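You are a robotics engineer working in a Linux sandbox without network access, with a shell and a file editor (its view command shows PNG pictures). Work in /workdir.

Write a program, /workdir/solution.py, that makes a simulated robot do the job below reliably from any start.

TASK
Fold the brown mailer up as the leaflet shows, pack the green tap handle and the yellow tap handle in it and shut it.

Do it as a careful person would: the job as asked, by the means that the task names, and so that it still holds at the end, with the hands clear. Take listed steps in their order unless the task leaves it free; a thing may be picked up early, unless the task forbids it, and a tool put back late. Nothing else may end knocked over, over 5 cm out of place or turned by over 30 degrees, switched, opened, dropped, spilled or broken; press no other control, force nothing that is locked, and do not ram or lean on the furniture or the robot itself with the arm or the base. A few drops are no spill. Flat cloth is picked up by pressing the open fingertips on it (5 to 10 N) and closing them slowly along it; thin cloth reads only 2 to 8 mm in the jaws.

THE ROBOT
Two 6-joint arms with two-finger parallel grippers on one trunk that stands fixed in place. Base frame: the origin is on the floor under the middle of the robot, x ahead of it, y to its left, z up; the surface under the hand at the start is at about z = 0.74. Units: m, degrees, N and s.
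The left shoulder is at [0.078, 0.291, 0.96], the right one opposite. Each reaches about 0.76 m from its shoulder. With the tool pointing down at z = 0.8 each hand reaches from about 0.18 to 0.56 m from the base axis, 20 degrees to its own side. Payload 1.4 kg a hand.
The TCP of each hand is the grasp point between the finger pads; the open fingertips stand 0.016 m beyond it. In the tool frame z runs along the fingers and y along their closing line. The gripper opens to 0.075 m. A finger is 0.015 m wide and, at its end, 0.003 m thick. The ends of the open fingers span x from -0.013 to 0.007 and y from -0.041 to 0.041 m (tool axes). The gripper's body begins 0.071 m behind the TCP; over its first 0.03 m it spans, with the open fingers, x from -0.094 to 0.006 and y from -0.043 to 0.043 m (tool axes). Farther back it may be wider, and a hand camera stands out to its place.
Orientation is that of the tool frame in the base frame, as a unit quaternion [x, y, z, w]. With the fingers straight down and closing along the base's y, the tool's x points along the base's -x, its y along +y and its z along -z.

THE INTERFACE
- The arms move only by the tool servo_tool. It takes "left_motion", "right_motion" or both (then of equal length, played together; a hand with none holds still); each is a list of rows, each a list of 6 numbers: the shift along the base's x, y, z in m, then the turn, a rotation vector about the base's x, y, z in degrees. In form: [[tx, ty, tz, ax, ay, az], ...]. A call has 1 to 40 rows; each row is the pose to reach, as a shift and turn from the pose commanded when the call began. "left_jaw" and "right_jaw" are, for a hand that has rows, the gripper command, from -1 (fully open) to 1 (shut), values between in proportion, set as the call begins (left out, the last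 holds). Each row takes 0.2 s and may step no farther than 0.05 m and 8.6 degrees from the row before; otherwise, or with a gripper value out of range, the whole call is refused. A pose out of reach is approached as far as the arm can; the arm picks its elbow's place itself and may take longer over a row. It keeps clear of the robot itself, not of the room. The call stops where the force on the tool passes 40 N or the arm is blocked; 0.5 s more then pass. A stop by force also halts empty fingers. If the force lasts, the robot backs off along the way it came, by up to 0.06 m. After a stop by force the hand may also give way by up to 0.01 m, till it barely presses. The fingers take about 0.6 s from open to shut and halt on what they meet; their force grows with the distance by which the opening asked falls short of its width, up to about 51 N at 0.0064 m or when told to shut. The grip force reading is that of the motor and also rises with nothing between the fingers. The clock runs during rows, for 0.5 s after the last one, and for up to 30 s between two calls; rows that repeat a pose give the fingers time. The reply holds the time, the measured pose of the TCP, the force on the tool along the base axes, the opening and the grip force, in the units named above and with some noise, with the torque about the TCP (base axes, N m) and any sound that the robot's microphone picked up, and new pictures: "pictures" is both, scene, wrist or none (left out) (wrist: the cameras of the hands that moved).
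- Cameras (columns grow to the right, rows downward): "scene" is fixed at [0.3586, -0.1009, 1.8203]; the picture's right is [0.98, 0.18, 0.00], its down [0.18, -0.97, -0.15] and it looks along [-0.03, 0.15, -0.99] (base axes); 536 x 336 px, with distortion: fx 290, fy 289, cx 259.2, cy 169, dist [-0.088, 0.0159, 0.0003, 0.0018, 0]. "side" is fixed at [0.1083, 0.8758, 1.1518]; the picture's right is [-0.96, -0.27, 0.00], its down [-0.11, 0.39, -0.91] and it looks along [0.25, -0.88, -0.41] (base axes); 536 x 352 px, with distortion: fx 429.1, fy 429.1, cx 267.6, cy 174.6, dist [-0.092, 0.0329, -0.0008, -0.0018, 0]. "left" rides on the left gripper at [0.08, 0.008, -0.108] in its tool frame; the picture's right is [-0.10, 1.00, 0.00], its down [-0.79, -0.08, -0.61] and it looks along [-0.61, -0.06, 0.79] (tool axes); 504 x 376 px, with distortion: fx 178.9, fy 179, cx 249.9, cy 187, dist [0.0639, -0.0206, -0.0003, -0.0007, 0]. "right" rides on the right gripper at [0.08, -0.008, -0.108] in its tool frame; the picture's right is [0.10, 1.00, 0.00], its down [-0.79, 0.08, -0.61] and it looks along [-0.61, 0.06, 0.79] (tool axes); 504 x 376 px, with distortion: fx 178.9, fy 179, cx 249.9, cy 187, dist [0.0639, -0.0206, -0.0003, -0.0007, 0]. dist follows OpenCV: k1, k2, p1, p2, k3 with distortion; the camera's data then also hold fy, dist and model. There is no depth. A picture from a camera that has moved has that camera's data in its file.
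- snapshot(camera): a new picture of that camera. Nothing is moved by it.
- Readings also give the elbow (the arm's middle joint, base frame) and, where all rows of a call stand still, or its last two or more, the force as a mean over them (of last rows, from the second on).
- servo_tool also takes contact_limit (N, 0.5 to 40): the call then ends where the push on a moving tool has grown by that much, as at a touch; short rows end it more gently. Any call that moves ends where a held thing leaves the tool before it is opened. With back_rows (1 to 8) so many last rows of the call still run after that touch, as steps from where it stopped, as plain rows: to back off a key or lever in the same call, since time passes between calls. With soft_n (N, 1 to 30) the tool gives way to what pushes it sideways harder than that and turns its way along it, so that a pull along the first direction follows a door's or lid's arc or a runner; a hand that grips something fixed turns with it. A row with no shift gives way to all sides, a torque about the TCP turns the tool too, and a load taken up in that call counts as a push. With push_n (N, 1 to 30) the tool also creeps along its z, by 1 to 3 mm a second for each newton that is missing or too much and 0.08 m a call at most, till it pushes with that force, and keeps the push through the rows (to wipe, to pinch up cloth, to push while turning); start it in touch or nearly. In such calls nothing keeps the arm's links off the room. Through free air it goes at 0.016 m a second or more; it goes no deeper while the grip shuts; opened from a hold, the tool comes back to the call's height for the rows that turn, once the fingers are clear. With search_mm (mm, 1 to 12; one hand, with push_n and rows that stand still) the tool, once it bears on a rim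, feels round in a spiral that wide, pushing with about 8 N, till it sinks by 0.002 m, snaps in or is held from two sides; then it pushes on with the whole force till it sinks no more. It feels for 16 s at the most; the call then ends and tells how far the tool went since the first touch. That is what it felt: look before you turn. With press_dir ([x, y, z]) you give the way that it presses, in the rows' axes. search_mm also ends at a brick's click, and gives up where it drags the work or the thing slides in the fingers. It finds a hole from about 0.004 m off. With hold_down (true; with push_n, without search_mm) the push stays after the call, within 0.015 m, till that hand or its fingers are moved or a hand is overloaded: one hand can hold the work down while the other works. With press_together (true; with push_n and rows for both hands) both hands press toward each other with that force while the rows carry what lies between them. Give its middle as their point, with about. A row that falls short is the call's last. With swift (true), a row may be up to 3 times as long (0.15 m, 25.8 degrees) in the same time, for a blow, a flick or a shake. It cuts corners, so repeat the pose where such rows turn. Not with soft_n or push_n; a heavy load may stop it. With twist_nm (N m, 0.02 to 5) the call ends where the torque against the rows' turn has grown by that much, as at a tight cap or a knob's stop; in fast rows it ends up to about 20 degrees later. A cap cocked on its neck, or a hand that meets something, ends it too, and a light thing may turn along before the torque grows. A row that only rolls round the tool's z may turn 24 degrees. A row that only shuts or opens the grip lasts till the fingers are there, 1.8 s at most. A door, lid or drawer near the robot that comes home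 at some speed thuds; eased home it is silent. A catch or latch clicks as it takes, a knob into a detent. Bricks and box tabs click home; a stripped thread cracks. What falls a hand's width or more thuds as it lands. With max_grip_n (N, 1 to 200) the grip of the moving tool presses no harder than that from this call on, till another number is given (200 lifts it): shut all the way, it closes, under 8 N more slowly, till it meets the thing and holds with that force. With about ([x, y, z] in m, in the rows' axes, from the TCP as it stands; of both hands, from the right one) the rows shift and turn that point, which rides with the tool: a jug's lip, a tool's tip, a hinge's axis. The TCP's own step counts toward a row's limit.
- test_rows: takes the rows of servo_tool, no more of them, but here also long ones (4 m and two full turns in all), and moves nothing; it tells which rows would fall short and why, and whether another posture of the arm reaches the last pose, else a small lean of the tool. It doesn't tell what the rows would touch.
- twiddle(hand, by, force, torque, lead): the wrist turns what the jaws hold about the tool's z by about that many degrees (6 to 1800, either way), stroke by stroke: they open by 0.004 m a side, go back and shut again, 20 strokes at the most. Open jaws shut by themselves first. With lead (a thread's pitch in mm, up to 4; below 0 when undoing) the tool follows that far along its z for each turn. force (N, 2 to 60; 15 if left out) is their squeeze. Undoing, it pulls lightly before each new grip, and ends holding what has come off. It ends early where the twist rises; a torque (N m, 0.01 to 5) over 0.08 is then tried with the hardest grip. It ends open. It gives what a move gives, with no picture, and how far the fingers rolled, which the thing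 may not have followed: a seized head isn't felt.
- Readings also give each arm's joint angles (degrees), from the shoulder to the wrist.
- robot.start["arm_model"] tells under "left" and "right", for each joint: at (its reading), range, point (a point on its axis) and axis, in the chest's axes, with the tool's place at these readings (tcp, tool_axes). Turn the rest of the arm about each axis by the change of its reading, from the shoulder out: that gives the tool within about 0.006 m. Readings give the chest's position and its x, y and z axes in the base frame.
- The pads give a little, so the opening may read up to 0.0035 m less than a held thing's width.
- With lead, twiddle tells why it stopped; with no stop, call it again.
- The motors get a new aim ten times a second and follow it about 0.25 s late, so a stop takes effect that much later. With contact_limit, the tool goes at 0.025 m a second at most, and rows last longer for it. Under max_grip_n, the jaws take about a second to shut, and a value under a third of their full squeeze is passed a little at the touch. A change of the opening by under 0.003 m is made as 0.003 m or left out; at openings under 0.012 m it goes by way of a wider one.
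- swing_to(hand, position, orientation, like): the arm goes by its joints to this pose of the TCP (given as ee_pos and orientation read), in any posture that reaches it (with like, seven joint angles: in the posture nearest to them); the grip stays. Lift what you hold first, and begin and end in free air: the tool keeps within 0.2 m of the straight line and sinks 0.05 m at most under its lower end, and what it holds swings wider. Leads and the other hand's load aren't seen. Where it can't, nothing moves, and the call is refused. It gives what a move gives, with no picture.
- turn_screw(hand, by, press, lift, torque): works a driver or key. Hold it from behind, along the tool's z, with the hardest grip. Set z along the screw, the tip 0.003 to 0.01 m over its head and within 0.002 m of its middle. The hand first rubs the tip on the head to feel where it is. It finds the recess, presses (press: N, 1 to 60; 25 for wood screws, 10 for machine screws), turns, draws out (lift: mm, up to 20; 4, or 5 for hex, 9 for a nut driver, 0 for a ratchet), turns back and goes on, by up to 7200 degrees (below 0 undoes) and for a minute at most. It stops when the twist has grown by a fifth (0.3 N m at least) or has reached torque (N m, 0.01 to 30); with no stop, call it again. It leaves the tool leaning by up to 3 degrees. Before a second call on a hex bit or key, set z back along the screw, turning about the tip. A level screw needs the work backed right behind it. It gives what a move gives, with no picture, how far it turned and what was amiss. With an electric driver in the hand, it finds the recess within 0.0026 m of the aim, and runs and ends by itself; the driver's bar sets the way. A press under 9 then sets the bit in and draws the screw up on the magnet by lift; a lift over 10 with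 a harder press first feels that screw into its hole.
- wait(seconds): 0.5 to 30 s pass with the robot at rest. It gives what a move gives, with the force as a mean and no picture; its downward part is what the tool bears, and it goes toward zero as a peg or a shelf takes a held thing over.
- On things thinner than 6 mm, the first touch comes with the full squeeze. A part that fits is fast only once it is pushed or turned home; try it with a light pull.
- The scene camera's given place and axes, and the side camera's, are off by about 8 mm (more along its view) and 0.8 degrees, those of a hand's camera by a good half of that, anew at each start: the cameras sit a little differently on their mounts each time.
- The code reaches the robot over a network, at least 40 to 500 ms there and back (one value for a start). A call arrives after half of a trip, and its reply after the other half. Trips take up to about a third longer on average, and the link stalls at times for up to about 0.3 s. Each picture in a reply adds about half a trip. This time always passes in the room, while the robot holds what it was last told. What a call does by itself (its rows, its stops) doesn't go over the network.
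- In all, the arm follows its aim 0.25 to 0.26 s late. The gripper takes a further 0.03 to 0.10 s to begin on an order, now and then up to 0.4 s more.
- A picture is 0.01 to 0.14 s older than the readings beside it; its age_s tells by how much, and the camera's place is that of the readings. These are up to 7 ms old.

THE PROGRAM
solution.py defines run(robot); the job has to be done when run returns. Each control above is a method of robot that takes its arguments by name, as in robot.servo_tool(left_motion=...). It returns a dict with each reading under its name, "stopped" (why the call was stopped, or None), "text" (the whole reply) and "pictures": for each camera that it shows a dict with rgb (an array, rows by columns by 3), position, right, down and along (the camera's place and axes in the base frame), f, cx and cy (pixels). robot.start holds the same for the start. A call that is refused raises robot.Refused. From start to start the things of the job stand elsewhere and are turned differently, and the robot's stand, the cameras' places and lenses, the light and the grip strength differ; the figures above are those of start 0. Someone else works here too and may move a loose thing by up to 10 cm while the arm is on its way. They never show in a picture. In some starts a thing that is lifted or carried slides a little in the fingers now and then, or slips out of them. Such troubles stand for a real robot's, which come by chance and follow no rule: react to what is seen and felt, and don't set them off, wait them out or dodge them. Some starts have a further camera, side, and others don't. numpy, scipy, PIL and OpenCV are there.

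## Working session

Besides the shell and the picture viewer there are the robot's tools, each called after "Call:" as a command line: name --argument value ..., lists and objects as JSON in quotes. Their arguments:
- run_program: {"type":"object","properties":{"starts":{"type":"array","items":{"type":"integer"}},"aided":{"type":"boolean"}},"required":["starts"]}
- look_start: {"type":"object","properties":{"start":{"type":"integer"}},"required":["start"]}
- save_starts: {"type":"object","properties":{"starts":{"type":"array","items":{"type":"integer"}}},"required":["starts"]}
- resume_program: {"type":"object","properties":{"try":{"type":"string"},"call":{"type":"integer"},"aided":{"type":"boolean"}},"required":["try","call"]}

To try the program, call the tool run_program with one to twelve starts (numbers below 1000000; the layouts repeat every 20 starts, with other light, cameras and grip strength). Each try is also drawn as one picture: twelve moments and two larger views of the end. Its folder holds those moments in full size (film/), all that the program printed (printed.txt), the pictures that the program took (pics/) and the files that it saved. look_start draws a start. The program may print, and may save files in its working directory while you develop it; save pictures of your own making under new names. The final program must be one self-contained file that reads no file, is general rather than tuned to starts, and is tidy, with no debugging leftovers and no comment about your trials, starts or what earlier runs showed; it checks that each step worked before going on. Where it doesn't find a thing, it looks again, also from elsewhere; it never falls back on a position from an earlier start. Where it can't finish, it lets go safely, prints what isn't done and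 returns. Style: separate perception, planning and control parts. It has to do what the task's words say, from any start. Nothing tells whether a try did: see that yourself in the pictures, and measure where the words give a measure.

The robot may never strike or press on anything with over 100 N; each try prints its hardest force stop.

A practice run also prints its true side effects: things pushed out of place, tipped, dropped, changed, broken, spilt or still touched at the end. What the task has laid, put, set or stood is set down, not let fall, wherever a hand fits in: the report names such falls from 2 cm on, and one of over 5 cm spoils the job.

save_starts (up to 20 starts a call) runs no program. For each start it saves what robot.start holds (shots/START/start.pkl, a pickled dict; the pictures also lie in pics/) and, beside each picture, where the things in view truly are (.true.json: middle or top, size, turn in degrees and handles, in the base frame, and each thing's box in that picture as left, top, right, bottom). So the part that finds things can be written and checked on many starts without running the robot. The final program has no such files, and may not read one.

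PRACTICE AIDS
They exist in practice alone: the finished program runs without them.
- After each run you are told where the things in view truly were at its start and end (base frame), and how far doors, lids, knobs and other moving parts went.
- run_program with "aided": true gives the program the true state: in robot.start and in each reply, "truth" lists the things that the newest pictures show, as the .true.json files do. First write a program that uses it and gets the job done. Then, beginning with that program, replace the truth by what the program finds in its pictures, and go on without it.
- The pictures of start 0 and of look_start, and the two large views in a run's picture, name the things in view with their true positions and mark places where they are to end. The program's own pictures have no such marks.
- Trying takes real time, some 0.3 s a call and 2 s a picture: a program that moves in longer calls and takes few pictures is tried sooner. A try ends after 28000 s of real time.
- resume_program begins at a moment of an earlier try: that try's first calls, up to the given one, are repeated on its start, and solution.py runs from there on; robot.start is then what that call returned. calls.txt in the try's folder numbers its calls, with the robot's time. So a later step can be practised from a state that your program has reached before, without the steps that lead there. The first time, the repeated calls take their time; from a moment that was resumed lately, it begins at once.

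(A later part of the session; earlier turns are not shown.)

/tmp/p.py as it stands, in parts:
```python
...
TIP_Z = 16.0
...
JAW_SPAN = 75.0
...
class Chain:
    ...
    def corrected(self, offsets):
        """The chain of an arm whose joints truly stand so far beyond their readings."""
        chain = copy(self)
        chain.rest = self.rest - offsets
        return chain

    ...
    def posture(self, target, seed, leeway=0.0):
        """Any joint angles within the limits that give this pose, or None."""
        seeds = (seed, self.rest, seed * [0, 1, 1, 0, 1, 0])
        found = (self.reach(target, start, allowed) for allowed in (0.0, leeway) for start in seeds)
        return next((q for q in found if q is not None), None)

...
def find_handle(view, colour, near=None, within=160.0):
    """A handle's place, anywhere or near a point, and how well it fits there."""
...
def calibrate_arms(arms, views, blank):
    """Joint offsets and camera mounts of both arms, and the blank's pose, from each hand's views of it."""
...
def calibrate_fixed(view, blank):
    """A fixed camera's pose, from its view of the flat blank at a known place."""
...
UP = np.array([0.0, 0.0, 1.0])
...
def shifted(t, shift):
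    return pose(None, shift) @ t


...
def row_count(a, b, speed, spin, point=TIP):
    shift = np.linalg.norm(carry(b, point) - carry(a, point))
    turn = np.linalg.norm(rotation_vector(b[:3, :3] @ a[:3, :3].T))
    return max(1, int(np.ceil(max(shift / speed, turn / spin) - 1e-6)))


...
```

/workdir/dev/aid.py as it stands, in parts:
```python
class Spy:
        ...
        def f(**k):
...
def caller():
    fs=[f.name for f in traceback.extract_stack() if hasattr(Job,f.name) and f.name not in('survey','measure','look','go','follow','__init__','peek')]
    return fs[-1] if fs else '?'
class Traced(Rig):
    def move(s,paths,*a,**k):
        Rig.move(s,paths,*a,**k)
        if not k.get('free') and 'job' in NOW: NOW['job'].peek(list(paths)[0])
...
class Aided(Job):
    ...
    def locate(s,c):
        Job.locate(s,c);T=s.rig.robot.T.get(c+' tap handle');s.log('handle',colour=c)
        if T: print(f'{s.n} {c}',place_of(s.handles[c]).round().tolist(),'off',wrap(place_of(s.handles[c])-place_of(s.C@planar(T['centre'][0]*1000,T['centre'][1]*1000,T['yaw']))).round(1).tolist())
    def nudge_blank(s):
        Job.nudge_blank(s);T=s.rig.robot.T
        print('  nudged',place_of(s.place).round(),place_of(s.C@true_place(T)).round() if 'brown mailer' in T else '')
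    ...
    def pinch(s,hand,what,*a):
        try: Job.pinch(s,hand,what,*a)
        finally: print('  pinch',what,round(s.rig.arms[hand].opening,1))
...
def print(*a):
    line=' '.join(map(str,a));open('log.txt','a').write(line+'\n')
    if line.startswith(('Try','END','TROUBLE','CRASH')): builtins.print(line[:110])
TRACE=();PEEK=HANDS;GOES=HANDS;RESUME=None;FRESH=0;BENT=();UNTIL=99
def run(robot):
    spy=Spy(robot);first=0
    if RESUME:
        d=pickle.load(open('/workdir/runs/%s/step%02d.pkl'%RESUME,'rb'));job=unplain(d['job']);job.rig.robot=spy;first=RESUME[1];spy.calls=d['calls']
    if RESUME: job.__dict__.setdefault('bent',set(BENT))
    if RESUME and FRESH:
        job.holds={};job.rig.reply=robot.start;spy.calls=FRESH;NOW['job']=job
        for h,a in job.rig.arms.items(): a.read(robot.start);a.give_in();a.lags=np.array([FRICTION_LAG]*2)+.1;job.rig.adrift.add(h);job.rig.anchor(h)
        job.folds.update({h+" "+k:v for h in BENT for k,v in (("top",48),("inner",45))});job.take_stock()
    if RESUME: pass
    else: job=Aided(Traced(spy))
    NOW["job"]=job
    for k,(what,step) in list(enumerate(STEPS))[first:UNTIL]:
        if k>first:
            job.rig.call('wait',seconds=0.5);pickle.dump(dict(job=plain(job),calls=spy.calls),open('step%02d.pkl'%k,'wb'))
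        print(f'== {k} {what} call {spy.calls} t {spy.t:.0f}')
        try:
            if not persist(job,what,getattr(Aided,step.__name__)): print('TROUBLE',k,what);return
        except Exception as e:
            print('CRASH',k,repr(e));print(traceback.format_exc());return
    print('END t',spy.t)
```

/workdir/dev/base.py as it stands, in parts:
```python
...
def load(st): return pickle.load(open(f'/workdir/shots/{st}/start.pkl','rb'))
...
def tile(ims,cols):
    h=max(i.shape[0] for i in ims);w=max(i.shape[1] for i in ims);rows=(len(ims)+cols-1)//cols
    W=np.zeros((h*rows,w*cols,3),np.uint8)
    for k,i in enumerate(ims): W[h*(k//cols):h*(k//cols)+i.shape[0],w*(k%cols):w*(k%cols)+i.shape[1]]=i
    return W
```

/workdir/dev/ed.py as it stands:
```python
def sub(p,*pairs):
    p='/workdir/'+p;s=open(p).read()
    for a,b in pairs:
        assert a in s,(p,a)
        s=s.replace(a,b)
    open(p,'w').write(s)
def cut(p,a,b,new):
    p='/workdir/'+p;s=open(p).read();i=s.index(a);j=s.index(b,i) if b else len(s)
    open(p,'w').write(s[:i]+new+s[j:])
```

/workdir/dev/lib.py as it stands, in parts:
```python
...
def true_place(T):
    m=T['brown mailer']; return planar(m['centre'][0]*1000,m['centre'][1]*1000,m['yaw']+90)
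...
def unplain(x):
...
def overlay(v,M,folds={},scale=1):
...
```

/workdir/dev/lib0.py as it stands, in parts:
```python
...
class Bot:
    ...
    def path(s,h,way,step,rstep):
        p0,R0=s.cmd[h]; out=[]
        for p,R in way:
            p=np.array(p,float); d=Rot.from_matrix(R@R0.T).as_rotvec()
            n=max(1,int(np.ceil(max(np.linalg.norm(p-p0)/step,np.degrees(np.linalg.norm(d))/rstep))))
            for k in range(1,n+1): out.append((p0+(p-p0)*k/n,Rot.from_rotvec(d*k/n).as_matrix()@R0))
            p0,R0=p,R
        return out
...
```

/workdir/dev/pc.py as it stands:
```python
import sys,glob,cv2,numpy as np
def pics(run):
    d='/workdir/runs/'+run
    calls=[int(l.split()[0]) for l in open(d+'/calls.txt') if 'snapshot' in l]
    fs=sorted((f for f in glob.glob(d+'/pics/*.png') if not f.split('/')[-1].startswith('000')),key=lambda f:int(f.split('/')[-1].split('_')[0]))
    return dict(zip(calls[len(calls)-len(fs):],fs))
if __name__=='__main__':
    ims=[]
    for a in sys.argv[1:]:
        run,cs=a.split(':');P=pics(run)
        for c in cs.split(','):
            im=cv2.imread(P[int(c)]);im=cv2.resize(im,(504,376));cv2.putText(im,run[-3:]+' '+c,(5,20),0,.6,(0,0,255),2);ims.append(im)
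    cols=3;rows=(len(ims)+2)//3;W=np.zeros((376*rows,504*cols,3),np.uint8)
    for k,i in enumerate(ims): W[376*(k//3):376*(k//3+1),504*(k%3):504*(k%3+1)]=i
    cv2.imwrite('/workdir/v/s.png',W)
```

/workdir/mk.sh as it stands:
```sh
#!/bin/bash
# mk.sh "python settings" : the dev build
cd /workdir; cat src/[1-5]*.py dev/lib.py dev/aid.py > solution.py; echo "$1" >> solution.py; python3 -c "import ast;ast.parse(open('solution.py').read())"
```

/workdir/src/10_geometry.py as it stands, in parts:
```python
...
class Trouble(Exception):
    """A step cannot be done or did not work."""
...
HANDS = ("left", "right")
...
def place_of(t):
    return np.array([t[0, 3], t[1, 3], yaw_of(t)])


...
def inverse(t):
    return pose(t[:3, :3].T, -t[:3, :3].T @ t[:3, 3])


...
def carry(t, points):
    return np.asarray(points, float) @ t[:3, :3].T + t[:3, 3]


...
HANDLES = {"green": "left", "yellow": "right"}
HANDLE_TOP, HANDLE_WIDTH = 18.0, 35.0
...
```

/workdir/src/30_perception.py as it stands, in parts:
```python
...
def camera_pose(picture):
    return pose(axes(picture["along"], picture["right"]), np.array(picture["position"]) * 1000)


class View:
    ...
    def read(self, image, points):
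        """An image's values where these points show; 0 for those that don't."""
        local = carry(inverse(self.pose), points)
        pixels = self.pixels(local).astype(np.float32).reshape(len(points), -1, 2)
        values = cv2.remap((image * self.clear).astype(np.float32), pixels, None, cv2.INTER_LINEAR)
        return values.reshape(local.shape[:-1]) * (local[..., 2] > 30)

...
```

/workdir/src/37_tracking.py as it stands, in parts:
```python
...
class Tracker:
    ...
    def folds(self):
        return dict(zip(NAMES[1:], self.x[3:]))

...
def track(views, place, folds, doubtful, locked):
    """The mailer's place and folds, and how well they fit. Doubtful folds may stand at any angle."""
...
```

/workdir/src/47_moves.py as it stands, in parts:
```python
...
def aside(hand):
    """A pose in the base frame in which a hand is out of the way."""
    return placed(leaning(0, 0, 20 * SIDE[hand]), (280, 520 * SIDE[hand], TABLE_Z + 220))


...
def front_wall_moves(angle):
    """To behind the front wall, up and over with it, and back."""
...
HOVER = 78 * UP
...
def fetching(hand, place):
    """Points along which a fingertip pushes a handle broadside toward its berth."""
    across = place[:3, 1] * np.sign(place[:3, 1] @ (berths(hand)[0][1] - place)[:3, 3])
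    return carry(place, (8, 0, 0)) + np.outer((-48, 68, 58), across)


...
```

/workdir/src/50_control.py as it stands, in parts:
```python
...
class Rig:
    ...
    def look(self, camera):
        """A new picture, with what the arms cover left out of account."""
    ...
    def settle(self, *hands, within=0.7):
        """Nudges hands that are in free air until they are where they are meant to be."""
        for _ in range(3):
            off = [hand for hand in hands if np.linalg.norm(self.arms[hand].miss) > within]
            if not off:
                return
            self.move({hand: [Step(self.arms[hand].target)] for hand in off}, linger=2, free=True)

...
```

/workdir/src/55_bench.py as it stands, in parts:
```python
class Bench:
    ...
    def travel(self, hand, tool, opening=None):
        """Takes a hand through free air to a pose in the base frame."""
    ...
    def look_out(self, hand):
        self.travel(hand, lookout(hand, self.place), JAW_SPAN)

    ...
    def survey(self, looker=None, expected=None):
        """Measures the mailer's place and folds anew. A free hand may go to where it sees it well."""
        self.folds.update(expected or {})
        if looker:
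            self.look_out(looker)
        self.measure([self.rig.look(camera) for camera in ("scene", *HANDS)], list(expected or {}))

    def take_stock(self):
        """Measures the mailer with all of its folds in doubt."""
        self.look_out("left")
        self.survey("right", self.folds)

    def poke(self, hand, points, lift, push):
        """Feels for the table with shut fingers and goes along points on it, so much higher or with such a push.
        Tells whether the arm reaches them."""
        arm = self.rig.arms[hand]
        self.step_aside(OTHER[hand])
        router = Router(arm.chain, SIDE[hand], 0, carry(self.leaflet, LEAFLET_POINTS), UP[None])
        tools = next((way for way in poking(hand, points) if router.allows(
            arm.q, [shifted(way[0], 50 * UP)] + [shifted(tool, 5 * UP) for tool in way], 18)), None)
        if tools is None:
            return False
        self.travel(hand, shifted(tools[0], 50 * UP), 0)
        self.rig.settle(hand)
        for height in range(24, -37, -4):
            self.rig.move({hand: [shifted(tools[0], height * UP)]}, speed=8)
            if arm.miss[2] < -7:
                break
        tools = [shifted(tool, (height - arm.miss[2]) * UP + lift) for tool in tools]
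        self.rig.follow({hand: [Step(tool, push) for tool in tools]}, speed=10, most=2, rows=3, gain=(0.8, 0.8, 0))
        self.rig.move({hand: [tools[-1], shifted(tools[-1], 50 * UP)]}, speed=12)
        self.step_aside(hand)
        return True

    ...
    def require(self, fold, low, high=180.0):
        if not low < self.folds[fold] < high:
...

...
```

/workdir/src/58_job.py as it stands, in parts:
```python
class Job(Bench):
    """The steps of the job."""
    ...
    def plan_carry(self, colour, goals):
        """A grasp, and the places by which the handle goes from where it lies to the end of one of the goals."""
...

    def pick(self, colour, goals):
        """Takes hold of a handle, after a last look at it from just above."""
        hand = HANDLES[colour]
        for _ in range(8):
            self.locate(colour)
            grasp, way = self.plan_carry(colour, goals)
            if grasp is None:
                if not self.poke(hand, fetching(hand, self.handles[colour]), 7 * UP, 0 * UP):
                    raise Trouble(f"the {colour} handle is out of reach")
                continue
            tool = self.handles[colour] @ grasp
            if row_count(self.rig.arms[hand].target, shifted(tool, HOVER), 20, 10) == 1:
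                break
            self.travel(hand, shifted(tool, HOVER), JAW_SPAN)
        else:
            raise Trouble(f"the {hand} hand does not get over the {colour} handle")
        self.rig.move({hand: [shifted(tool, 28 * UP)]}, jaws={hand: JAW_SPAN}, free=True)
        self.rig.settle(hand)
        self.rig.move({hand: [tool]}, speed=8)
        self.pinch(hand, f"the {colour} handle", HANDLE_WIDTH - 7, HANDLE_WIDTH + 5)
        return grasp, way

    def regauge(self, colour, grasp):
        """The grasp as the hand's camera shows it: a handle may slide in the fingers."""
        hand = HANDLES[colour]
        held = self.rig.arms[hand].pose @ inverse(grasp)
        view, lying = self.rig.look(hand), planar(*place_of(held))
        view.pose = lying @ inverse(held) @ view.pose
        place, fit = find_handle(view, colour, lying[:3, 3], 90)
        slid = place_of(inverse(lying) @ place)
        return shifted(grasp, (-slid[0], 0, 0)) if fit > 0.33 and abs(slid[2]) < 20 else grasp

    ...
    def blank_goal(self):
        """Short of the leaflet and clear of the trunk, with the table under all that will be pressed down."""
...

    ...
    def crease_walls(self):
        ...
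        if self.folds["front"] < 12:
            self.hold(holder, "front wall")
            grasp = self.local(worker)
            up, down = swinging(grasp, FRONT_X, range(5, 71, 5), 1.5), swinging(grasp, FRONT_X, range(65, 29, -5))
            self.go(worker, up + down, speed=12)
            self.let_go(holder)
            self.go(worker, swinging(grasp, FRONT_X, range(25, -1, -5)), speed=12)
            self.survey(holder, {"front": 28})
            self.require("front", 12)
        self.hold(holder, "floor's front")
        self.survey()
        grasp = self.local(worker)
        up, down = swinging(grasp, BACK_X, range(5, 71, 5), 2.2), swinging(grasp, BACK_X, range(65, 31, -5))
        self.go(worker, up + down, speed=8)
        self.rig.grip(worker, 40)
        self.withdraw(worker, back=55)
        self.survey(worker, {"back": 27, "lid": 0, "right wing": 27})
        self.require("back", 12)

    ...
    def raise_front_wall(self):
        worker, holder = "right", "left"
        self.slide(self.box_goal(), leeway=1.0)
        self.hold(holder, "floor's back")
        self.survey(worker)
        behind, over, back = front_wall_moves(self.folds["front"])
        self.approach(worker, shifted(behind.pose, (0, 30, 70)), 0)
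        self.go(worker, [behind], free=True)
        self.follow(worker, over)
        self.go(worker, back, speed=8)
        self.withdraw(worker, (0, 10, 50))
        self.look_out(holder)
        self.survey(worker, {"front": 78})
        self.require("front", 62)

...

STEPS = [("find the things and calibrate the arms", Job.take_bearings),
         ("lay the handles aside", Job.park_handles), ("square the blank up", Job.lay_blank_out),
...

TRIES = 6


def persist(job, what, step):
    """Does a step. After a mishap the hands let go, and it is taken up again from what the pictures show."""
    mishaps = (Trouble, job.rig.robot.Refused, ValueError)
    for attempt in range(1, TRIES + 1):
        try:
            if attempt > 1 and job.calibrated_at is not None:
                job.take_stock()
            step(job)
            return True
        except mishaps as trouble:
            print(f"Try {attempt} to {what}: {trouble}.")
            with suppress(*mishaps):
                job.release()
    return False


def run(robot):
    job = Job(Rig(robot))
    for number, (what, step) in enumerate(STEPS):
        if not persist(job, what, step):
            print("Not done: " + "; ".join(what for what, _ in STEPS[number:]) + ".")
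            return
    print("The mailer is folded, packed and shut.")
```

```bash
cd /workdir; cut -c1-190 runs/114_start506/log.txt | grep -v regauge
```

```text
== 0 find the things and calibrate the arms call 0 t 0
cal: place off [-0.8   5.34  1.21] leaflet [ 611.77 -187.11    0.03]
== 1 lay the handles aside call 50 t 86
2 green [496.0, 265.0, 136.0] off [-3.9, -2.8, 0.0]
3 green [494.0, 272.0, 136.0] off [-5.4, 4.7, 0.0]
  pinch the green handle 35.6
4 green [400.0, 415.0, -180.0] off [-8.1, 3.3, -0.2]
5 yellow [408.0, -399.0, -18.0] off [-5.8, -3.4, 0.3]
6 yellow [412.0, -399.0, -16.0] off [-1.6, -3.4, 1.5]
  pinch the yellow handle 35.7
7 yellow [402.0, -416.0, 0.0] off [-0.6, -3.4, 0.8]
== 2 square the blank up call 102 t 155
8 slide c123 [309.0, -53.3, 2.5] d[-22, -53, 5] e[-0.2, -0.5, 0.3] fit150  | 
9 slide c142 [321.9, -45.5, 3.0] d[-9, -46, 6] e[-1.1, -0.1, -0.2] fit159  | 
10 slide c160 [324.7, -28.6, 2.2] d[-6, -29, 5] e[-0.9, -0.2, -0.0] fit164  | 
11 slide c177 [326.4, -17.1, 0.5] d[-5, -17, 3] e[-1.1, 0.3, 0.3] fit165  | 
== 3 crease the front and back walls call 178 t 308
12 crease_walls c188 [326.5, -17.2, 0.6] d[0, 0, 0] e[-0.9, 0.1, 0.3] fit151  | Rbe~-5/0 Ro~-4/0
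13 crease_walls c201 [325.7, -18.1, 0.5] d[-1, -1, 0] e[-1.7, -0.7, 0.3] fit156 Rw=22 | B~-4/-0 Rbe~-5/0 Ro~-5/0
  pinch a wing 2.1
14 crease_walls c217 [327.6, -15.7, 0.6] d[2, 2, 0] e[0.1, 1.7, 0.3] fit144 Rw=40 | 
15 crease_walls c231 [329.4, -15.0, 0.6] d[2, 1, 0] e[-0.0, 0.3, 0.4] fit179  | 
16 crease_walls c240 [327.3, -16.5, 0.8] d[-2, -1, 0] e[-2.1, -1.2, 0.6] fit126 F=28 | 
17 crease_walls c248 [327.4, -17.9, 0.2] d[0, -1, -1] e[-4.1, -0.7, 0.0] fit174 B=26 Rw=23 | 
== 4 raise the back wall call 249 t 448
18 raise_back_wall c271 [330.0, -18.7, -0.3] d[3, -1, 0] e[-1.5, -0.4, 0.5] fit273 lid=-36 Lbe=-11 Rbe=-10 | 
== 5 fold its ears in call 272 t 506
19 fold_ears c281 [328.9, -17.9, -0.0] d[-1, 1, 0] e[-2.6, 0.3, 0.8] fit202 B=80 | 
20 fold_ears c303 [328.0, -17.8, -0.1] d[-1, 0, 0] e[-3.4, 0.4, 0.7] fit206 B=72 Rbe=88 | Lfe~4/0
21 fold_ears c311 [328.5, -18.2, -0.6] d[0, 0, -1] e[-3.0, 0.0, 0.1] fit164  | 
22 fold_ears c333 [328.2, -18.0, -0.7] d[0, 0, 0] e[-3.2, 0.2, 0.1] fit177 Lbe=88 | 
== 6 raise the front wall call 334 t 618
23 slide c355 [384.6, -25.3, 2.5] d[-41, -7, 2] e[-1.0, 0.8, 0.3] fit259  | 
24 slide c372 [404.7, -25.8, 0.5] d[-21, 0, 1] e[-0.9, -0.1, 0.3] fit279  | 
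25 slide c388 [422.2, -26.1, 1.7] d[-4, 0, 2] e[-1.5, 0.2, 0.5] fit293  | 
26 raise_front_wall c397 [421.0, -25.7, 1.9] d[-1, 0, 0] e[-2.6, 0.6, 0.7] fit179  | Lfe~5/0
27 raise_front_wall c427 [427.6, -27.9, 4.1] d[7, -2, 2] e[-1.1, 0.3, -0.1] fit324  | 
END t 800.5
```

```bash
cd /workdir; awk '$1>=125 && $1<=398' runs/113_start506/calls.txt | awk '{k=($4=="snapshot")?"S":(($4=="swing_to")?"W":"m"); if(k=="S"){ if(p!="S") printf "[%s@%d] ",$1,$2 } else printf "%s",k; p=k} END{print ""}'
```

```text
mmmmm[130@227] mmmmmmmmmmmmmmm[148@264] mmmmmmmmmmmmmm[165@299] mmmmmmmmmmmmmm[182@334] mmmmmmm[192@350] mmmmmmmmmm[205@375] mmmmmmmmmmmm[220@402] mmmmmm[229@418] mmmmm[237@434] mmmmmmmmmmmmmmmmmmm[259@491] mmmmmm[268@505] mmmmmmmmmmmmmmmmmmm[290@544] mmmmmmmm[301@567] mmmmmmmmmmmmmmmmmmm[323@605] mmmmmmmmmmmmmmmmmm[344@647] mmmmmmmmmmmmm[360@681] mmmmmm[369@696] mmmmmWmWmmmm[384@729] mmmmmm[393@745] mmm
```

```bash
cd /workdir; python3 dev/pc.py 113_start506:220,221,222,229,230,231,237,238,239
```

```text
(no output)
```

View /workdir/v/s.png

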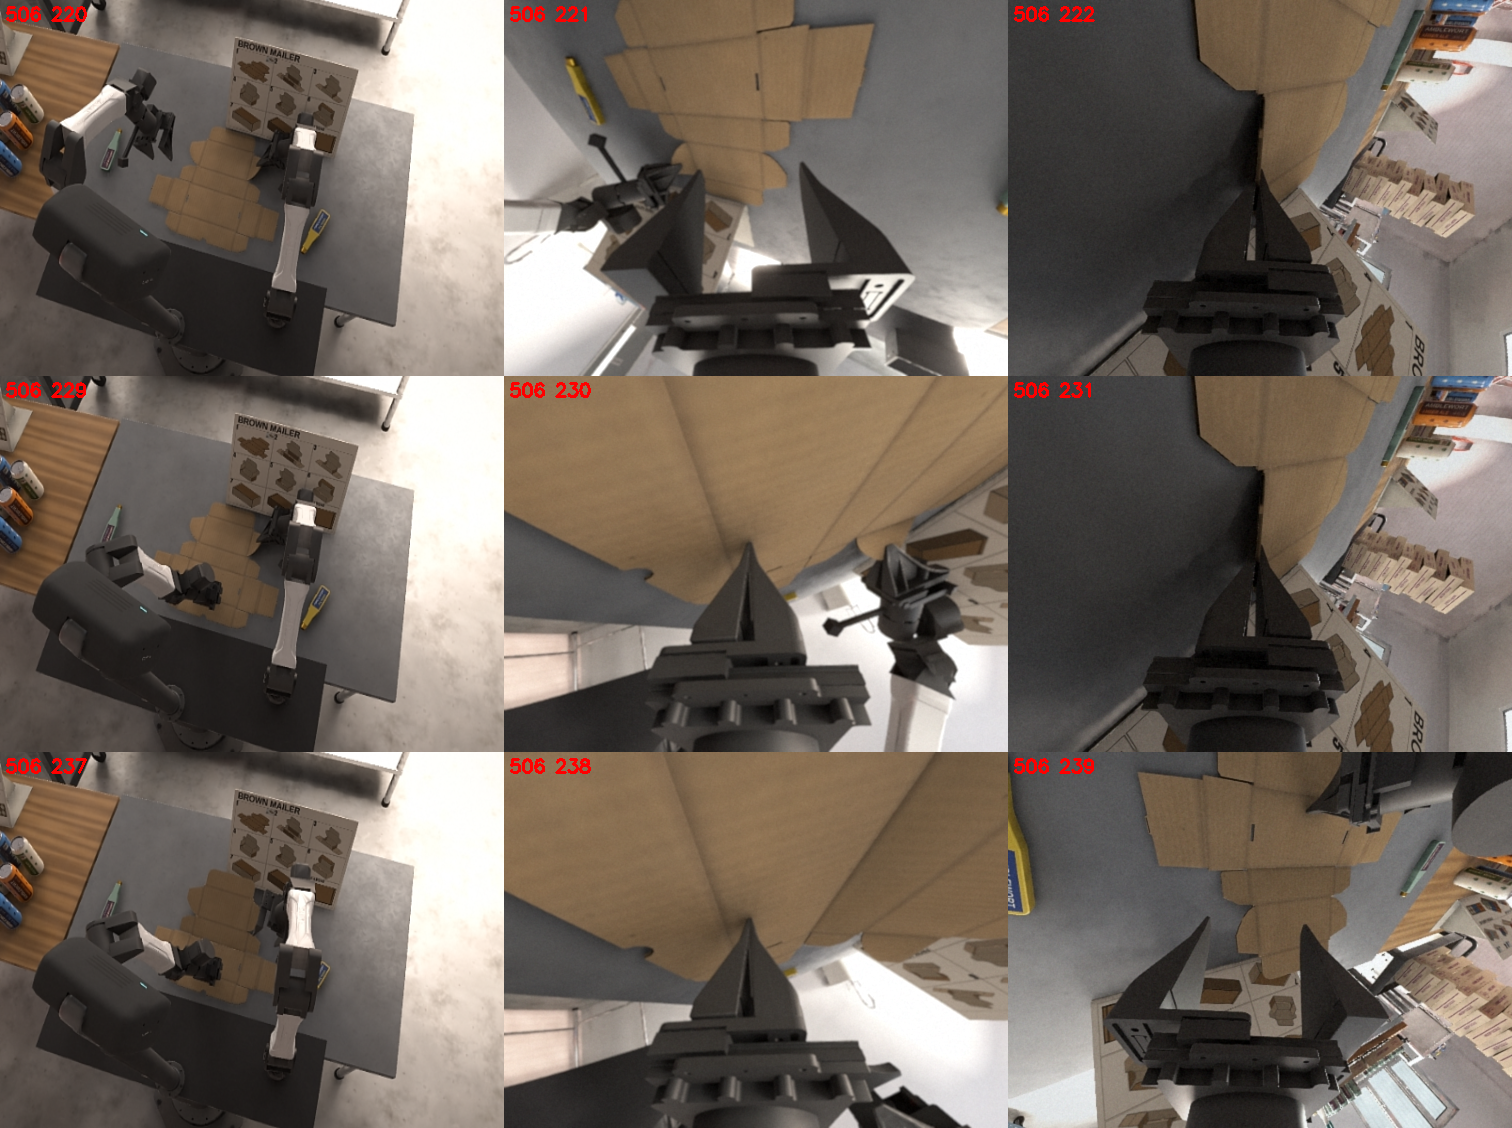

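```bash
cd /workdir; cat runs/113_start506/pics/$(ls runs/113_start506/pics | grep left.json | sed -n 20p); cat > dev/replay.py <<'E'
exec(open('/workdir/dev/base.py').read())
import json
sys.path.insert(0,'/workdir/dev');import pc
def picture(f):
    p=json.load(open(f[:-3]+'json'));p['rgb']=cv2.imread(f)[...,::-1];return p
class Shown:
    def __init__(s,P): s.P=P
    def snapshot(s,camera): return {'pictures':{camera:s.P[camera]}}
def views_at(job,run,call,openings=(75,75)):
    F=pc.pics(run);P={c:picture(F[call+k]) for k,c in enumerate(('scene',*HANDS))}
    for h,o in zip(HANDS,openings):
        a=job.rig.arms[h];a.q=a.nominal.posture(camera_pose(P[h])@inverse(a.given_mount),a.q);a.opening=o
    job.rig.robot=Shown(P);return [job.rig.look(c) for c in ('scene',*HANDS)]
def job_of(run,k): return unplain(pickle.load(open('/workdir/runs/%s/step%02d.pkl'%(run,k),'rb'))['job'])
E
cat > dev/r1.py <<'E'
exec(open('/workdir/dev/replay.py').read())
j=job_of('114_start506',2);run='113_start506'
for c,o,ex in ((130,(75,75),{}),(148,(75,75),{}),(165,(75,75),{}),(182,(75,75),{}),(192,(75,75),{}),(205,(75,75),{'right wing':22}),(220,(75,2),{'right wing':40}),(229,(0,2),{}),(237,(0,75),{"back": 27, "lid": 0, "right wing": 27})):
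    if c<190: j.place=j.blank_goal()
    j.folds.update(ex);V=views_at(j,run,c,o)
    j.place,j.folds,fit=track(V,j.place,j.folds,list(ex),j.locked)
    print(c,place_of(j.place).round(1),round(fit),{AB[k]:round(a) for k,a in j.folds.items() if abs(a)>2})
    if c in (205,220): cv2.imwrite('/workdir/v/%s.png'%('a' if c==205 else 'b'),tile([overlay(v,j.place,j.folds) for v in V],3))
E
python3 dev/r1.py
```

```text
{"position": [0.2879, 0.2211, 1.0229], "right": [0.1412, 0.8893, -0.435], "down": [0.7577, 0.1857, 0.6256], "along": [0.6371, -0.4179, -0.6477], "f": 178.9, "cx": 249.9, "cy": 187.0, "fy": 179.0, "dist": [0.0639, -0.0206, -0.0003, -0.0007, 0], "model": "radial", "age_s": 0.03}130 [318.5 -42.6   4.1] 156 {}
148 [322.  -27.7   3.9] 162 {}
165 [324.  -22.4   1.3] 165 {}
182 [326.9 -10.4  -0.4] 169 {'tuck': -2}
192 [327.  -10.4  -0.4] 153 {'F': -6, 'B': -3, 'Lfe': 3, 'Rfe': -2, 'Rbe': -4, 'Ro': -4}
205 [326.6 -10.8  -0.5] 156 {'F': -7, 'B': -4, 'lid': 2, 'Lfe': 3, 'Lo': -2, 'Rfe': -4, 'Rbe': -5, 'Rw': 20, 'Ro': -5, 'Rt': 2}
220 [328.4  -8.9  -0.4] 143 {'F': -4, 'Lfe': 2, 'Rbe': -3, 'Rw': 37, 'Ro': -3, 'Rt': 2}
229 [327.1  -9.2  -0.4] 118 {'Lfe': 2, 'Rfe': -2, 'Rw': 37}
237 [326.3 -11.   -0.7] 153 {'F': 2, 'B': 24, 'Lfe': 2, 'Rfe': -2, 'Rw': 24}
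```

```bash
cd /workdir; cat >> dev/replay.py <<'E'
def recalibrated(like,run):
    j=job_of(like,1);F=pc.pics(run);cs=sorted(F);V={h:[] for h in HANDS}
    for a in j.rig.arms.values(): a.chain,a.mount=a.nominal,a.given_mount
    j.rig.scene=camera_pose(picture(F[cs[0]]));rest={h:j.rig.arms[h].nominal.posture(aside(h),j.rig.arms[h].q) for h in HANDS}
    for c in cs:
        cam=F[c].split('_')[-1][:-4];p=picture(F[c]);j.rig.robot=Shown({cam:p})
        for h,a in j.rig.arms.items(): a.q=rest[h];a.opening=75
        if cam=='scene':
            if V['right']: scene=j.rig.look('scene');break
            continue
        a=j.rig.arms[cam];a.q=a.nominal.posture(camera_pose(p)@inverse(a.given_mount),a.q);V[cam].append(j.rig.look(cam))
    off,mounts,j.place=calibrate_arms(j.rig.arms,V,j.place)
    for h,a in j.rig.arms.items(): a.chain,a.mount=a.chain.corrected(off[h]),mounts[h]
    j.rig.scene=calibrate_fixed(scene,j.place);print(off,place_of(j.place));return j
E
sed -i "s/^j=job_of('114_start506',2);/j=recalibrated('114_start506','113_start506');/" dev/r1.py; python3 dev/r1.py
```

```text
{'left': array([-1.43,  0.37,  0.44,  2.35,  0.72, -0.69]), 'right': array([ 0.39, -0.53,  0.93, -1.5 , -2.09, -1.34])} [ 266.35 -101.86   -1.81]
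130 [318.8 -42.9   4.1] 156 {}
148 [322.2 -28.    3.9] 162 {}
165 [324.2 -22.7   1.2] 165 {}
182 [327.2 -10.7  -0.4] 169 {'tuck': -2, 'Lfe': 2}
192 [327.2 -10.8  -0.4] 153 {'F': -6, 'B': -3, 'Lfe': 3, 'Rfe': -2, 'Rbe': -4, 'Ro': -4}
205 [326.9 -11.   -0.5] 155 {'F': -7, 'B': -4, 'lid': 2, 'Lfe': 4, 'Rfe': -4, 'Rbe': -5, 'Rw': 20, 'Ro': -5, 'Rt': 2}
220 [328.6  -9.3  -0.5] 142 {'F': -4, 'Lfe': 3, 'Rbe': -3, 'Rw': 37, 'Ro': -3, 'Rt': 2}
229 [327.3  -9.8  -0.4] 118 {'Lfe': 3, 'Rfe': -2, 'Rw': 38}
237 [326.4 -11.4  -0.7] 153 {'F': 2, 'B': 24, 'Lfe': 3, 'Rfe': -2, 'Rw': 24}
```

```bash
cd /workdir; awk '$1>=50 && $1<=132' runs/113_start506/calls.txt | awk '{k=($4=="snapshot")?"S":(($4=="swing_to")?"W":"m"); if(k=="S"){ printf "[%s]",$1 } else printf "%s",k; p=k} END{print ""}'
```

```text
[50]m[52]mmmmmmm[60]m[62]m[64]m[66]mmmmmm[73]m[75]m[77]mmmmmmmmmmmm[90][91][92]mmmmmmmmmmmmmmmmmm[111][112][113]mmmmmmmmmmmmmmmm[130][131][132]
```

```bash
cd /workdir; cat > dev/r1.py <<'E'
exec(open('/workdir/dev/replay.py').read())
j=recalibrated('114_start506','113_start506');run='113_start506'
for c,o,ex in ((90,(75,75),None),(111,(75,75),{}),(130,(75,75),{}),(148,(75,75),{}),(165,(75,75),{}),(182,(75,75),{}),(192,(75,75),{}),(205,(75,75),{'right wing':22}),(220,(75,2),{'right wing':40}),(229,(0,2),{}),(237,(0,75),{"back": 27, "lid": 0, "right wing": 27}),(259,(0,75),{'back':78,'lid':-40})):
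    if 100<c<190: j.place=j.blank_goal()
    if ex is None: ex=j.folds
    j.folds.update(ex);V=views_at(j,run,c,o)
    j.place,j.folds,fit=track(V,j.place,j.folds,list(ex),j.locked)
    print(c,place_of(j.place).round(1),round(fit),{AB[k]:round(a) for k,a in j.folds.items() if abs(a)>2})
    if c==90: cv2.imwrite('/workdir/v/a.png',tile([overlay(v,j.place,j.folds) for v in V],3))
E
python3 dev/r1.py
```

```text
{'left': array([-1.43,  0.37,  0.44,  2.35,  0.72, -0.69]), 'right': array([ 0.39, -0.53,  0.93, -1.5 , -2.09, -1.34])} [ 266.35 -101.86   -1.81]
90 [ 266.3 -102.3   -1.7] 153 {'F': 51, 'Lfe': -13}
111 [306.8 -59.9   3.9] 135 {'F': 50, 'Lfe': -11}
130 [318.2 -42.9   4.1] 140 {'F': 48, 'Lfe': -10, 'Rfe': -3}
148 [321.5 -28.    3.9] 149 {'F': 47, 'Lfe': -9, 'Rfe': -5}
165 [323.5 -22.9   1.2] 148 {'F': 45, 'Lfe': -9, 'Rfe': -6, 'Ri': -2}
182 [326.4 -11.   -0.4] 155 {'F': 38, 'tuck': -3, 'Lfe': -9, 'Rfe': -7, 'Ro': 2, 'Ri': -2}
192 [325.5 -11.2  -0.4] 110 {'F': 36, 'B': -2, 'Lfe': -10, 'Rfe': -8, 'Rbe': -3}
205 [325.3 -11.4  -0.5] 120 {'F': 34, 'B': -3, 'Lfe': -11, 'Lw': -2, 'Rfe': -9, 'Rbe': -4, 'Rw': 20, 'Ro': -3}
220 [327.2 -10.3  -0.5] 149 {'F': 20, 'Lfe': -10, 'Rfe': -10, 'Rw': 38}
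229 [328.2 -10.3  -0.5] 114 {'F': 6, 'Lfe': -10, 'Rfe': -9, 'Rw': 37}
237 [326.7 -11.4  -0.7] 151 {'F': 4, 'B': 24, 'Lfe': -10, 'Rfe': -7, 'Rw': 24}
259 [329.6 -12.1  -0.8] 218 {'F': 5, 'B': 80, 'lid': -36, 'Lfe': -5, 'Lbe': -8, 'Rfe': -4, 'Rbe': -5, 'Rw': 23}
```

View /workdir/v/a.png

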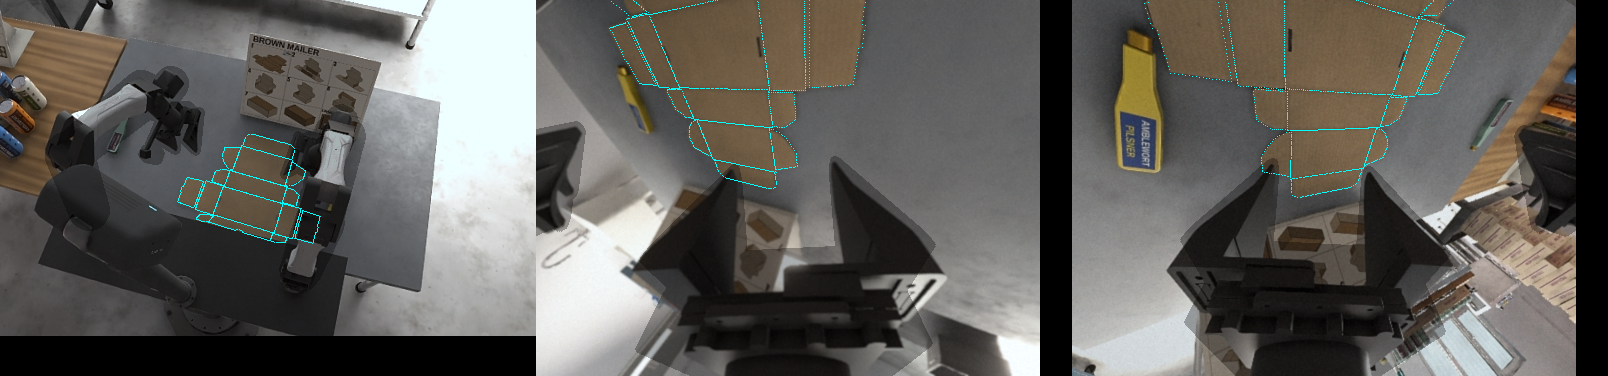

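```bash
cd /workdir; python3 - <<'E'
import sys;sys.path.insert(0,'dev')
from ed import *
cut('src/55_bench.py','    def take_stock(self):','    def poke(','''    def take_stock(self, worked):
        """Measures the mailer after a mishap. The folds whose names end so may stand at any angle."""
        self.look_out("left")
        self.survey("right", {name: angle for name, angle in self.folds.items() if name.endswith(worked)})

''')
cut('src/58_job.py','STEPS = [','TRIES = 6','''# The steps: what each is for, what does it, and the folds that it works on.
STEPS = [("find the things and calibrate the arms", Job.take_bearings, ()),
         ("lay the handles aside", Job.park_handles, ()),
         ("square the blank up", Job.lay_blank_out, ()),
         ("crease the front and back walls", Job.crease_walls, ("right wing", "front", "back", "lid")),
         ("raise the back wall", Job.raise_back_wall, ("back", "lid", "back ear")),
         ("fold the back ears in", Job.fold_back_ears, ("back", "lid", "back ear")),
         ("raise the front wall", Job.raise_front_wall, ("front", "front ear")),
         ("fold the front ears in", Job.fold_front_ears, ("front", "front ear")),
         ("roll the left wall in", Job.roll_first_side, ("front", "back", "lid", "left outer", "left top", "left inner")),
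         ("roll the right wall in", Job.roll_second_side, ("front", "back", "right outer", "right top", "right inner")),
         ("pack the handles", Job.pack_handles, ("lid",)),
         ("fold the tuck flap", Job.fold_tuck, ("lid", "tuck")),
         ("fold the wings", Job.fold_wings, ("lid", "tuck", "wing")),
         ("shut the lid", Job.shut_lid, ("lid", "tuck", "wing"))]

''')
sub('src/58_job.py',('def persist(job, what, step):','def persist(job, what, step, worked):'),('job.take_stock()','job.take_stock(worked)'),
('''    for number, (what, step) in enumerate(STEPS):
        if not persist(job, what, step):
            print("Not done: " + "; ".join(what for what, _ in STEPS[number:]) + ".")''','''    for number, step in enumerate(STEPS):
        if not persist(job, *step):
            print("Not done: " + "; ".join(what for what, _, _ in STEPS[number:]) + ".")'''),
('''        behind, over, back = front_wall_moves(self.folds["front"])
''','''        self.require("front", 12)
        behind, over, back = front_wall_moves(self.folds["front"])
'''),
('''("front", "back", "lid", "left outer", "left top", "left inner")),''','''("front", "back", "left outer", "left top", "left inner")),'''))
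sub('dev/aid.py',('for k,(what,step) in list','for k,(what,step,worked) in list'),('getattr(Aided,step.__name__))','getattr(Aided,step.__name__),worked)'),('job.take_stock()','job.take_stock(STEPS[first][2])'))
E
grep -h -A3 "take_stock" runs/*/log.txt | grep take_stock | cut -c1-170 | awk -F'|' '{print $2}' | sort | uniq -c | sort -rn | head -40; cat dev/dry.py | head -30
```

```text
    105  
     40 
      4  Ri~-4/0
      3  Ro~76/52 Rt~69/35 Ri~-4/72
      3  Ri~-4/-0
      2  Rt~83/88 Ri~97/92
      2  Rt~83/78 Ri~97/101
      2  Rt~22/8 Ri~9/21
      2  Ro~5/0
      2  Li~-4/-0
      2  Lfe~6/1 Rfe~5/0
      2  Lfe~-6/-0
      1  lid~-31/-35 tuck~5/-1 Lw~110/0 Rt~83/87 Rw~25/22
      1  Rw~92/96
      1  Rw~90/97
      1  Rw~90/94
      1  Rt~83/79
      1  Rt~63/51 Ri~53/67
      1  Rt~55/76 Ri~92/103
      1  Rt~5/0 Ri~-6/-0
      1  Rt~23/8 Ri~8/21
      1  Ro~77/52 Rt~67/35 Ri~-3/72
      1  Ro~75/52 Rt~70/35 Ri~-4/72
      1  Ro~7/0 Rt~-5/-0 Ri~-7/-0
      1  Ro~6/0 Rt~-5/-0
      1  Ro~4/0 Ri~-8/-0
      1  Ri~-6/0
      1  Rfe~4/0
      1  Rbe~82/90 Rfe~82/90 Rt~56/76 Ri~92/103
      1  Lw~90/99 Rw~105/98
      1  Lw~90/94 Rw~84/94
      1  Lw~66/99 Rw~67/98
      1  Lw~61/95
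      1  Lt~88/92 Li~91/87 Rt~88/92 Ri~91/87
      1  Lt~88/92
      1  Lt~8/20 Li~16/1 Ro~4/0 Rt~-5/0
      1  Lt~64/35 Li~46/77
      1  Lt~56/50 Li~1/7
      1  Lt~52/35 Li~62/79 Ri~-4/-0
      1  Lt~25/35 Li~88/79
"""usage: dry.py start [leaflet x] : runs the job kinematically and reports tight spots"""
import sys,json
from base import *
import base
G=base.__dict__
def dry(st,leaf=None,first=1,until=99,force=None):
    S=load(st);T={}
    for f in glob.glob(f'/workdir/shots/{st}/pics/*.true.json'):
        for x in json.load(open(f))['things']: T[x['name']]=x
    class Fake: start=S
    worst={}
    class Dry(Rig):
        def call(s,*a,**k): s.clicks+=1;return s.reply
        def look(s,c): return None
        def play(s,aims,options): s.aims=aims
        def grip(s,h,o,**k): s.arms[h].opening=o;s.clicks+=1
        def move(s,paths,speed=30.,spin=6.,jaws=None,**k):
            for h,o in (jaws or {}).items(): s.arms[h].opening=o
            Q={h:s.arms[h].trace(subdivide(Step(s.arms[h].target,s.arms[h].push),p,speed,spin)) for h,p in paths.items()}
            Rig.move(s,paths,speed,spin,jaws,**{**k,'free':False});g=dict(arms=99,trunk=99,low=99,joint=99,elbow=999,leaf=99,handle=99)
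            for h in Q:
                a=s.arms[h];other=cKDTree(np.vstack(s.arms[OTHER[h]].parts));lf=cKDTree(carry(job.leaflet,LEAFLET_POINTS))
                hd=cKDTree(np.vstack([np.zeros((1,3))]+[carry(p,HANDLE_POINTS) for p in job.handles.values() if abs(p[1,3])>150]))
                for q,aim in zip(Q[h],s.aims[h]):
                    parts=arm_parts(a.chain,q,a.opening);P=np.vstack(parts[:6]+parts[7:])
                    for n,val in dict(arms=other.query(P,distance_upper_bound=30)[0].min(),leaf=lf.query(P,distance_upper_bound=40)[0].min(),handle=hd.query(P,distance_upper_bound=30)[0].min(),
                        trunk=min(trunk_distance(P).min(),trunk_distance(np.vstack(arm_parts(a.chain,aim,a.opening)[:6]+arm_parts(a.chain,aim,a.opening)[7:])).min()),joint=a.chain.margin(aim),elbow=aim[2],low=np.vstack(parts[2:6]+parts[7:])[:,2].min()-TABLE_Z).items(): g[n]=min(g[n],val)
                a.q=a.goal.copy();a.aim=s.aims[h][-1]
            fr='/'.join(f.name for f in traceback.extract_stack() if hasattr(Job,f.name) and f.name not in('go','follow','travel','__init__'))+':'+str([f.lineno for f in traceback.extract_stack() if hasattr(Job,f.name) and f.name!='__init__'][0])
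            for n,lim in dict(arms=10,trunk=5,low=10,joint=7,elbow=50,leaf=20,handle=15).items():
```

```bash
cd /workdir; cat >> dev/aid.py <<'E'
def slide_peek(s,hand,force=False):
    if caller() not in TRACE: return
    spy=s.rig.robot;spy.T={};spy.snapshot(camera='scene')
    if 'brown mailer' not in spy.T: spy.snapshot(camera='left')
    t=s.C@true_place(spy.T);I=lambda v:','.join(str(int(round(x))) for v_ in [v] for x in v_)
    print(f'  c{spy.calls}',place_of(t).round(1).tolist(),*[f"{h[0]} {I(carry(inverse(t)@a.pose,(1.5,0,TIP_Z)))} m{I(a.miss)} p{I(a.push)}" for h,a in s.rig.arms.items()])
E
./mk.sh "UNTIL=3;TRIES=1;TRACE=('slide',);PEEK=();Aided.peek=slide_peek"
```

```text
(no output)
```

Call:
run_program --starts '[418]' --aided true

```text
start 418: the program ran to its end; ended at 159 s after 92 calls; force stops 0; side effects: none; picture: runs/115_start418/film.png
truly, at the start (base frame, m): brown mailer middle [0.268, 0.075, 0.741], turned -101.0 degrees; green tap handle middle [0.434, 0.404, 0.749], turned -70.0 degrees; brown mailer inside top [0.272, 0.075, 0.743], turned -101.0 degrees; yellow tap handle middle [0.51, -0.147, 0.749], turned -11.0 degrees; brown mailer left inner wall middle [0.307, 0.272, 0.741], turned to -0.0 degrees (shut 90.0, open 0.0); brown mailer right inner wall middle [0.23, -0.122, 0.741], turned to -0.0 degrees (shut 90.0, open 0.0); brown mailer left wall top middle [0.301, 0.24, 0.741], turned to -0.0 degrees (shut 90.0, open 0.0); brown mailer left front ear middle [0.213, 0.211, 0.741], turned to -0.0 degrees (shut 90.0, open 0.0); brown mailer right wall top middle [0.236, -0.089, 0.741], turned to -0.0 degrees (shut 90.0, open 0.0); brown mailer left outer wall middle [0.294, 0.207, 0.741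], turned to -0.0 degrees (shut 90.0, open 0.0); brown mailer right back ear middle [0.324, -0.06, 0.741], turned to 0.0 degrees (shut 90.0, open 0.0); brown mailer right outer wall middle [0.242, -0.056, 0.741], turned to -0.0 degrees (shut 90.0, open 0.0); brown mailer right lid wing middle [0.406, -0.068, 0.741], turned to 0.0 degrees (shut 90.0, open 0.0); brown mailer left back ear middle [0.371, 0.18, 0.741], turned to 0.0 degrees (shut 90.0, open 0.0)
truly, at the end (base frame, m): brown mailer middle [0.268, 0.075, 0.741], turned -101.0 degrees; green tap handle middle [0.4, 0.413, 0.749], turned -2.0 degrees; brown mailer inside top [0.272, 0.075, 0.743], turned -101.0 degrees; yellow tap handle middle [0.433, -0.172, 0.749], turned -10.0 degrees; brown mailer left inner wall middle [0.307, 0.272, 0.741], turned to -0.0 degrees (shut 90.0, open 0.0); brown mailer left wall top middle [0.301, 0.24, 0.741], turned to -0.0 degrees (shut 90.0, open 0.0); brown mailer left outer wall middle [0.294, 0.207, 0.741], turned to -0.0 degrees (shut 90.0, open 0.0); brown mailer left front ear middle [0.213, 0.211, 0.741], turned to -0.0 degrees (shut 90.0, open 0.0); brown mailer left back ear middle [0.371, 0.18, 0.741], turned to 0.0 degrees (shut 90.0, open 0.0)
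truly, parts that move: brown mailer left inner wall turns from 90 (shut) to 0 (open) degrees: -0 at the start, -0 to -0 on the way, -0 at the end; brown mailer right inner wall turns from 90 (shut) to 0 (open) degrees: -0 at the start, -0 to -0 on the way, -0 at the end; brown mailer left wall top turns from 90 (shut) to 0 (open) degrees: -0 at the start, -0 to -0 on the way, -0 at the end; brown mailer left front ear turns from 90 (shut) to 0 (open) degrees: -0 at the start, -0 to -0 on the way, -0 at the end; brown mailer right wall top turns from 90 (shut) to 0 (open) degrees: -0 at the start, -0 to -0 on the way, -0 at the end; brown mailer left outer wall turns from 90 (shut) to 0 (open) degrees: -0 at the start, -0 to -0 on the way, -0 at the end; brown mailer right back ear turns from 90 (shut) to 0 (open) degrees: 0 at the start, 0 to 0 on the way, 0 at the end; brown mailer right outer wall turns from 90 (shut) to 0 (open) degrees: -0 at the start, -0 to -0 on the way, -0 at the end
Try 1 to lay the handles aside: the right fingers did not get hold of the yellow handle.
TROUBLE 1 lay the handles aside
```

```bash
cd /workdir; sed -n '/^== 2/,$p' runs/115_start418/log.txt | cut -c1-150 | head -70
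```

```text
(no output)
```

```bash
cd /workdir; python3 - <<'E'
import sys;sys.path.insert(0,'dev')
from ed import *
cut('src/58_job.py','    def pick(self','    def regauge(','''    def close_in(self, colour, grasp):
        """Lowers the open hand to just above a handle. Tells whether that still lies where it did."""
        hand, tool = HANDLES[colour], self.handles[colour] @ grasp
        self.rig.move({hand: [shifted(tool, 28 * UP)]}, jaws={hand: JAW_SPAN}, free=True)
        self.rig.settle(hand)
        place, fit = find_handle(self.look(hand), colour, tool[:3, 3])
        if fit > 0.33 and row_count(tool, place @ grasp, 16, 15) > 1:
            self.handles[colour] = place
            self.rig.move({hand: [shifted(tool, HOVER)]}, free=True)
            return False
        return True

    def pick(self, colour, goals):
        """Takes hold of a handle. It is looked for anew at each stop on the way to it."""
        hand = HANDLES[colour]
        for _ in range(10):
            self.locate(colour)
            grasp, way = self.plan_carry(colour, goals)
            if grasp is None:
                if not self.poke(hand, fetching(hand, self.handles[colour]), 7 * UP, 0 * UP):
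                    raise Trouble(f"the {colour} handle is out of reach")
                continue
            tool = self.handles[colour] @ grasp
            if row_count(self.rig.arms[hand].target, shifted(tool, HOVER), 20, 10) > 1:
                self.travel(hand, shifted(tool, HOVER), JAW_SPAN)
            elif self.close_in(colour, grasp):
                self.rig.move({hand: [tool]}, speed=8)
                self.pinch(hand, f"the {colour} handle", HANDLE_WIDTH - 7, HANDLE_WIDTH + 5)
                return grasp, way
        raise Trouble(f"the {hand} hand does not get over the {colour} handle")

''')
sub('dev/aid.py',("    def nudge_blank(s):","""    def close_in(s,c,grasp):
        r=Job.close_in(s,c,grasp);print('  close_in',c,r);return r
    def nudge_blank(s):"""))
E
./mk.sh "UNTIL=3;TRIES=3;TRACE=('slide',);PEEK=();Aided.peek=slide_peek"
```

```text
(no output)
```

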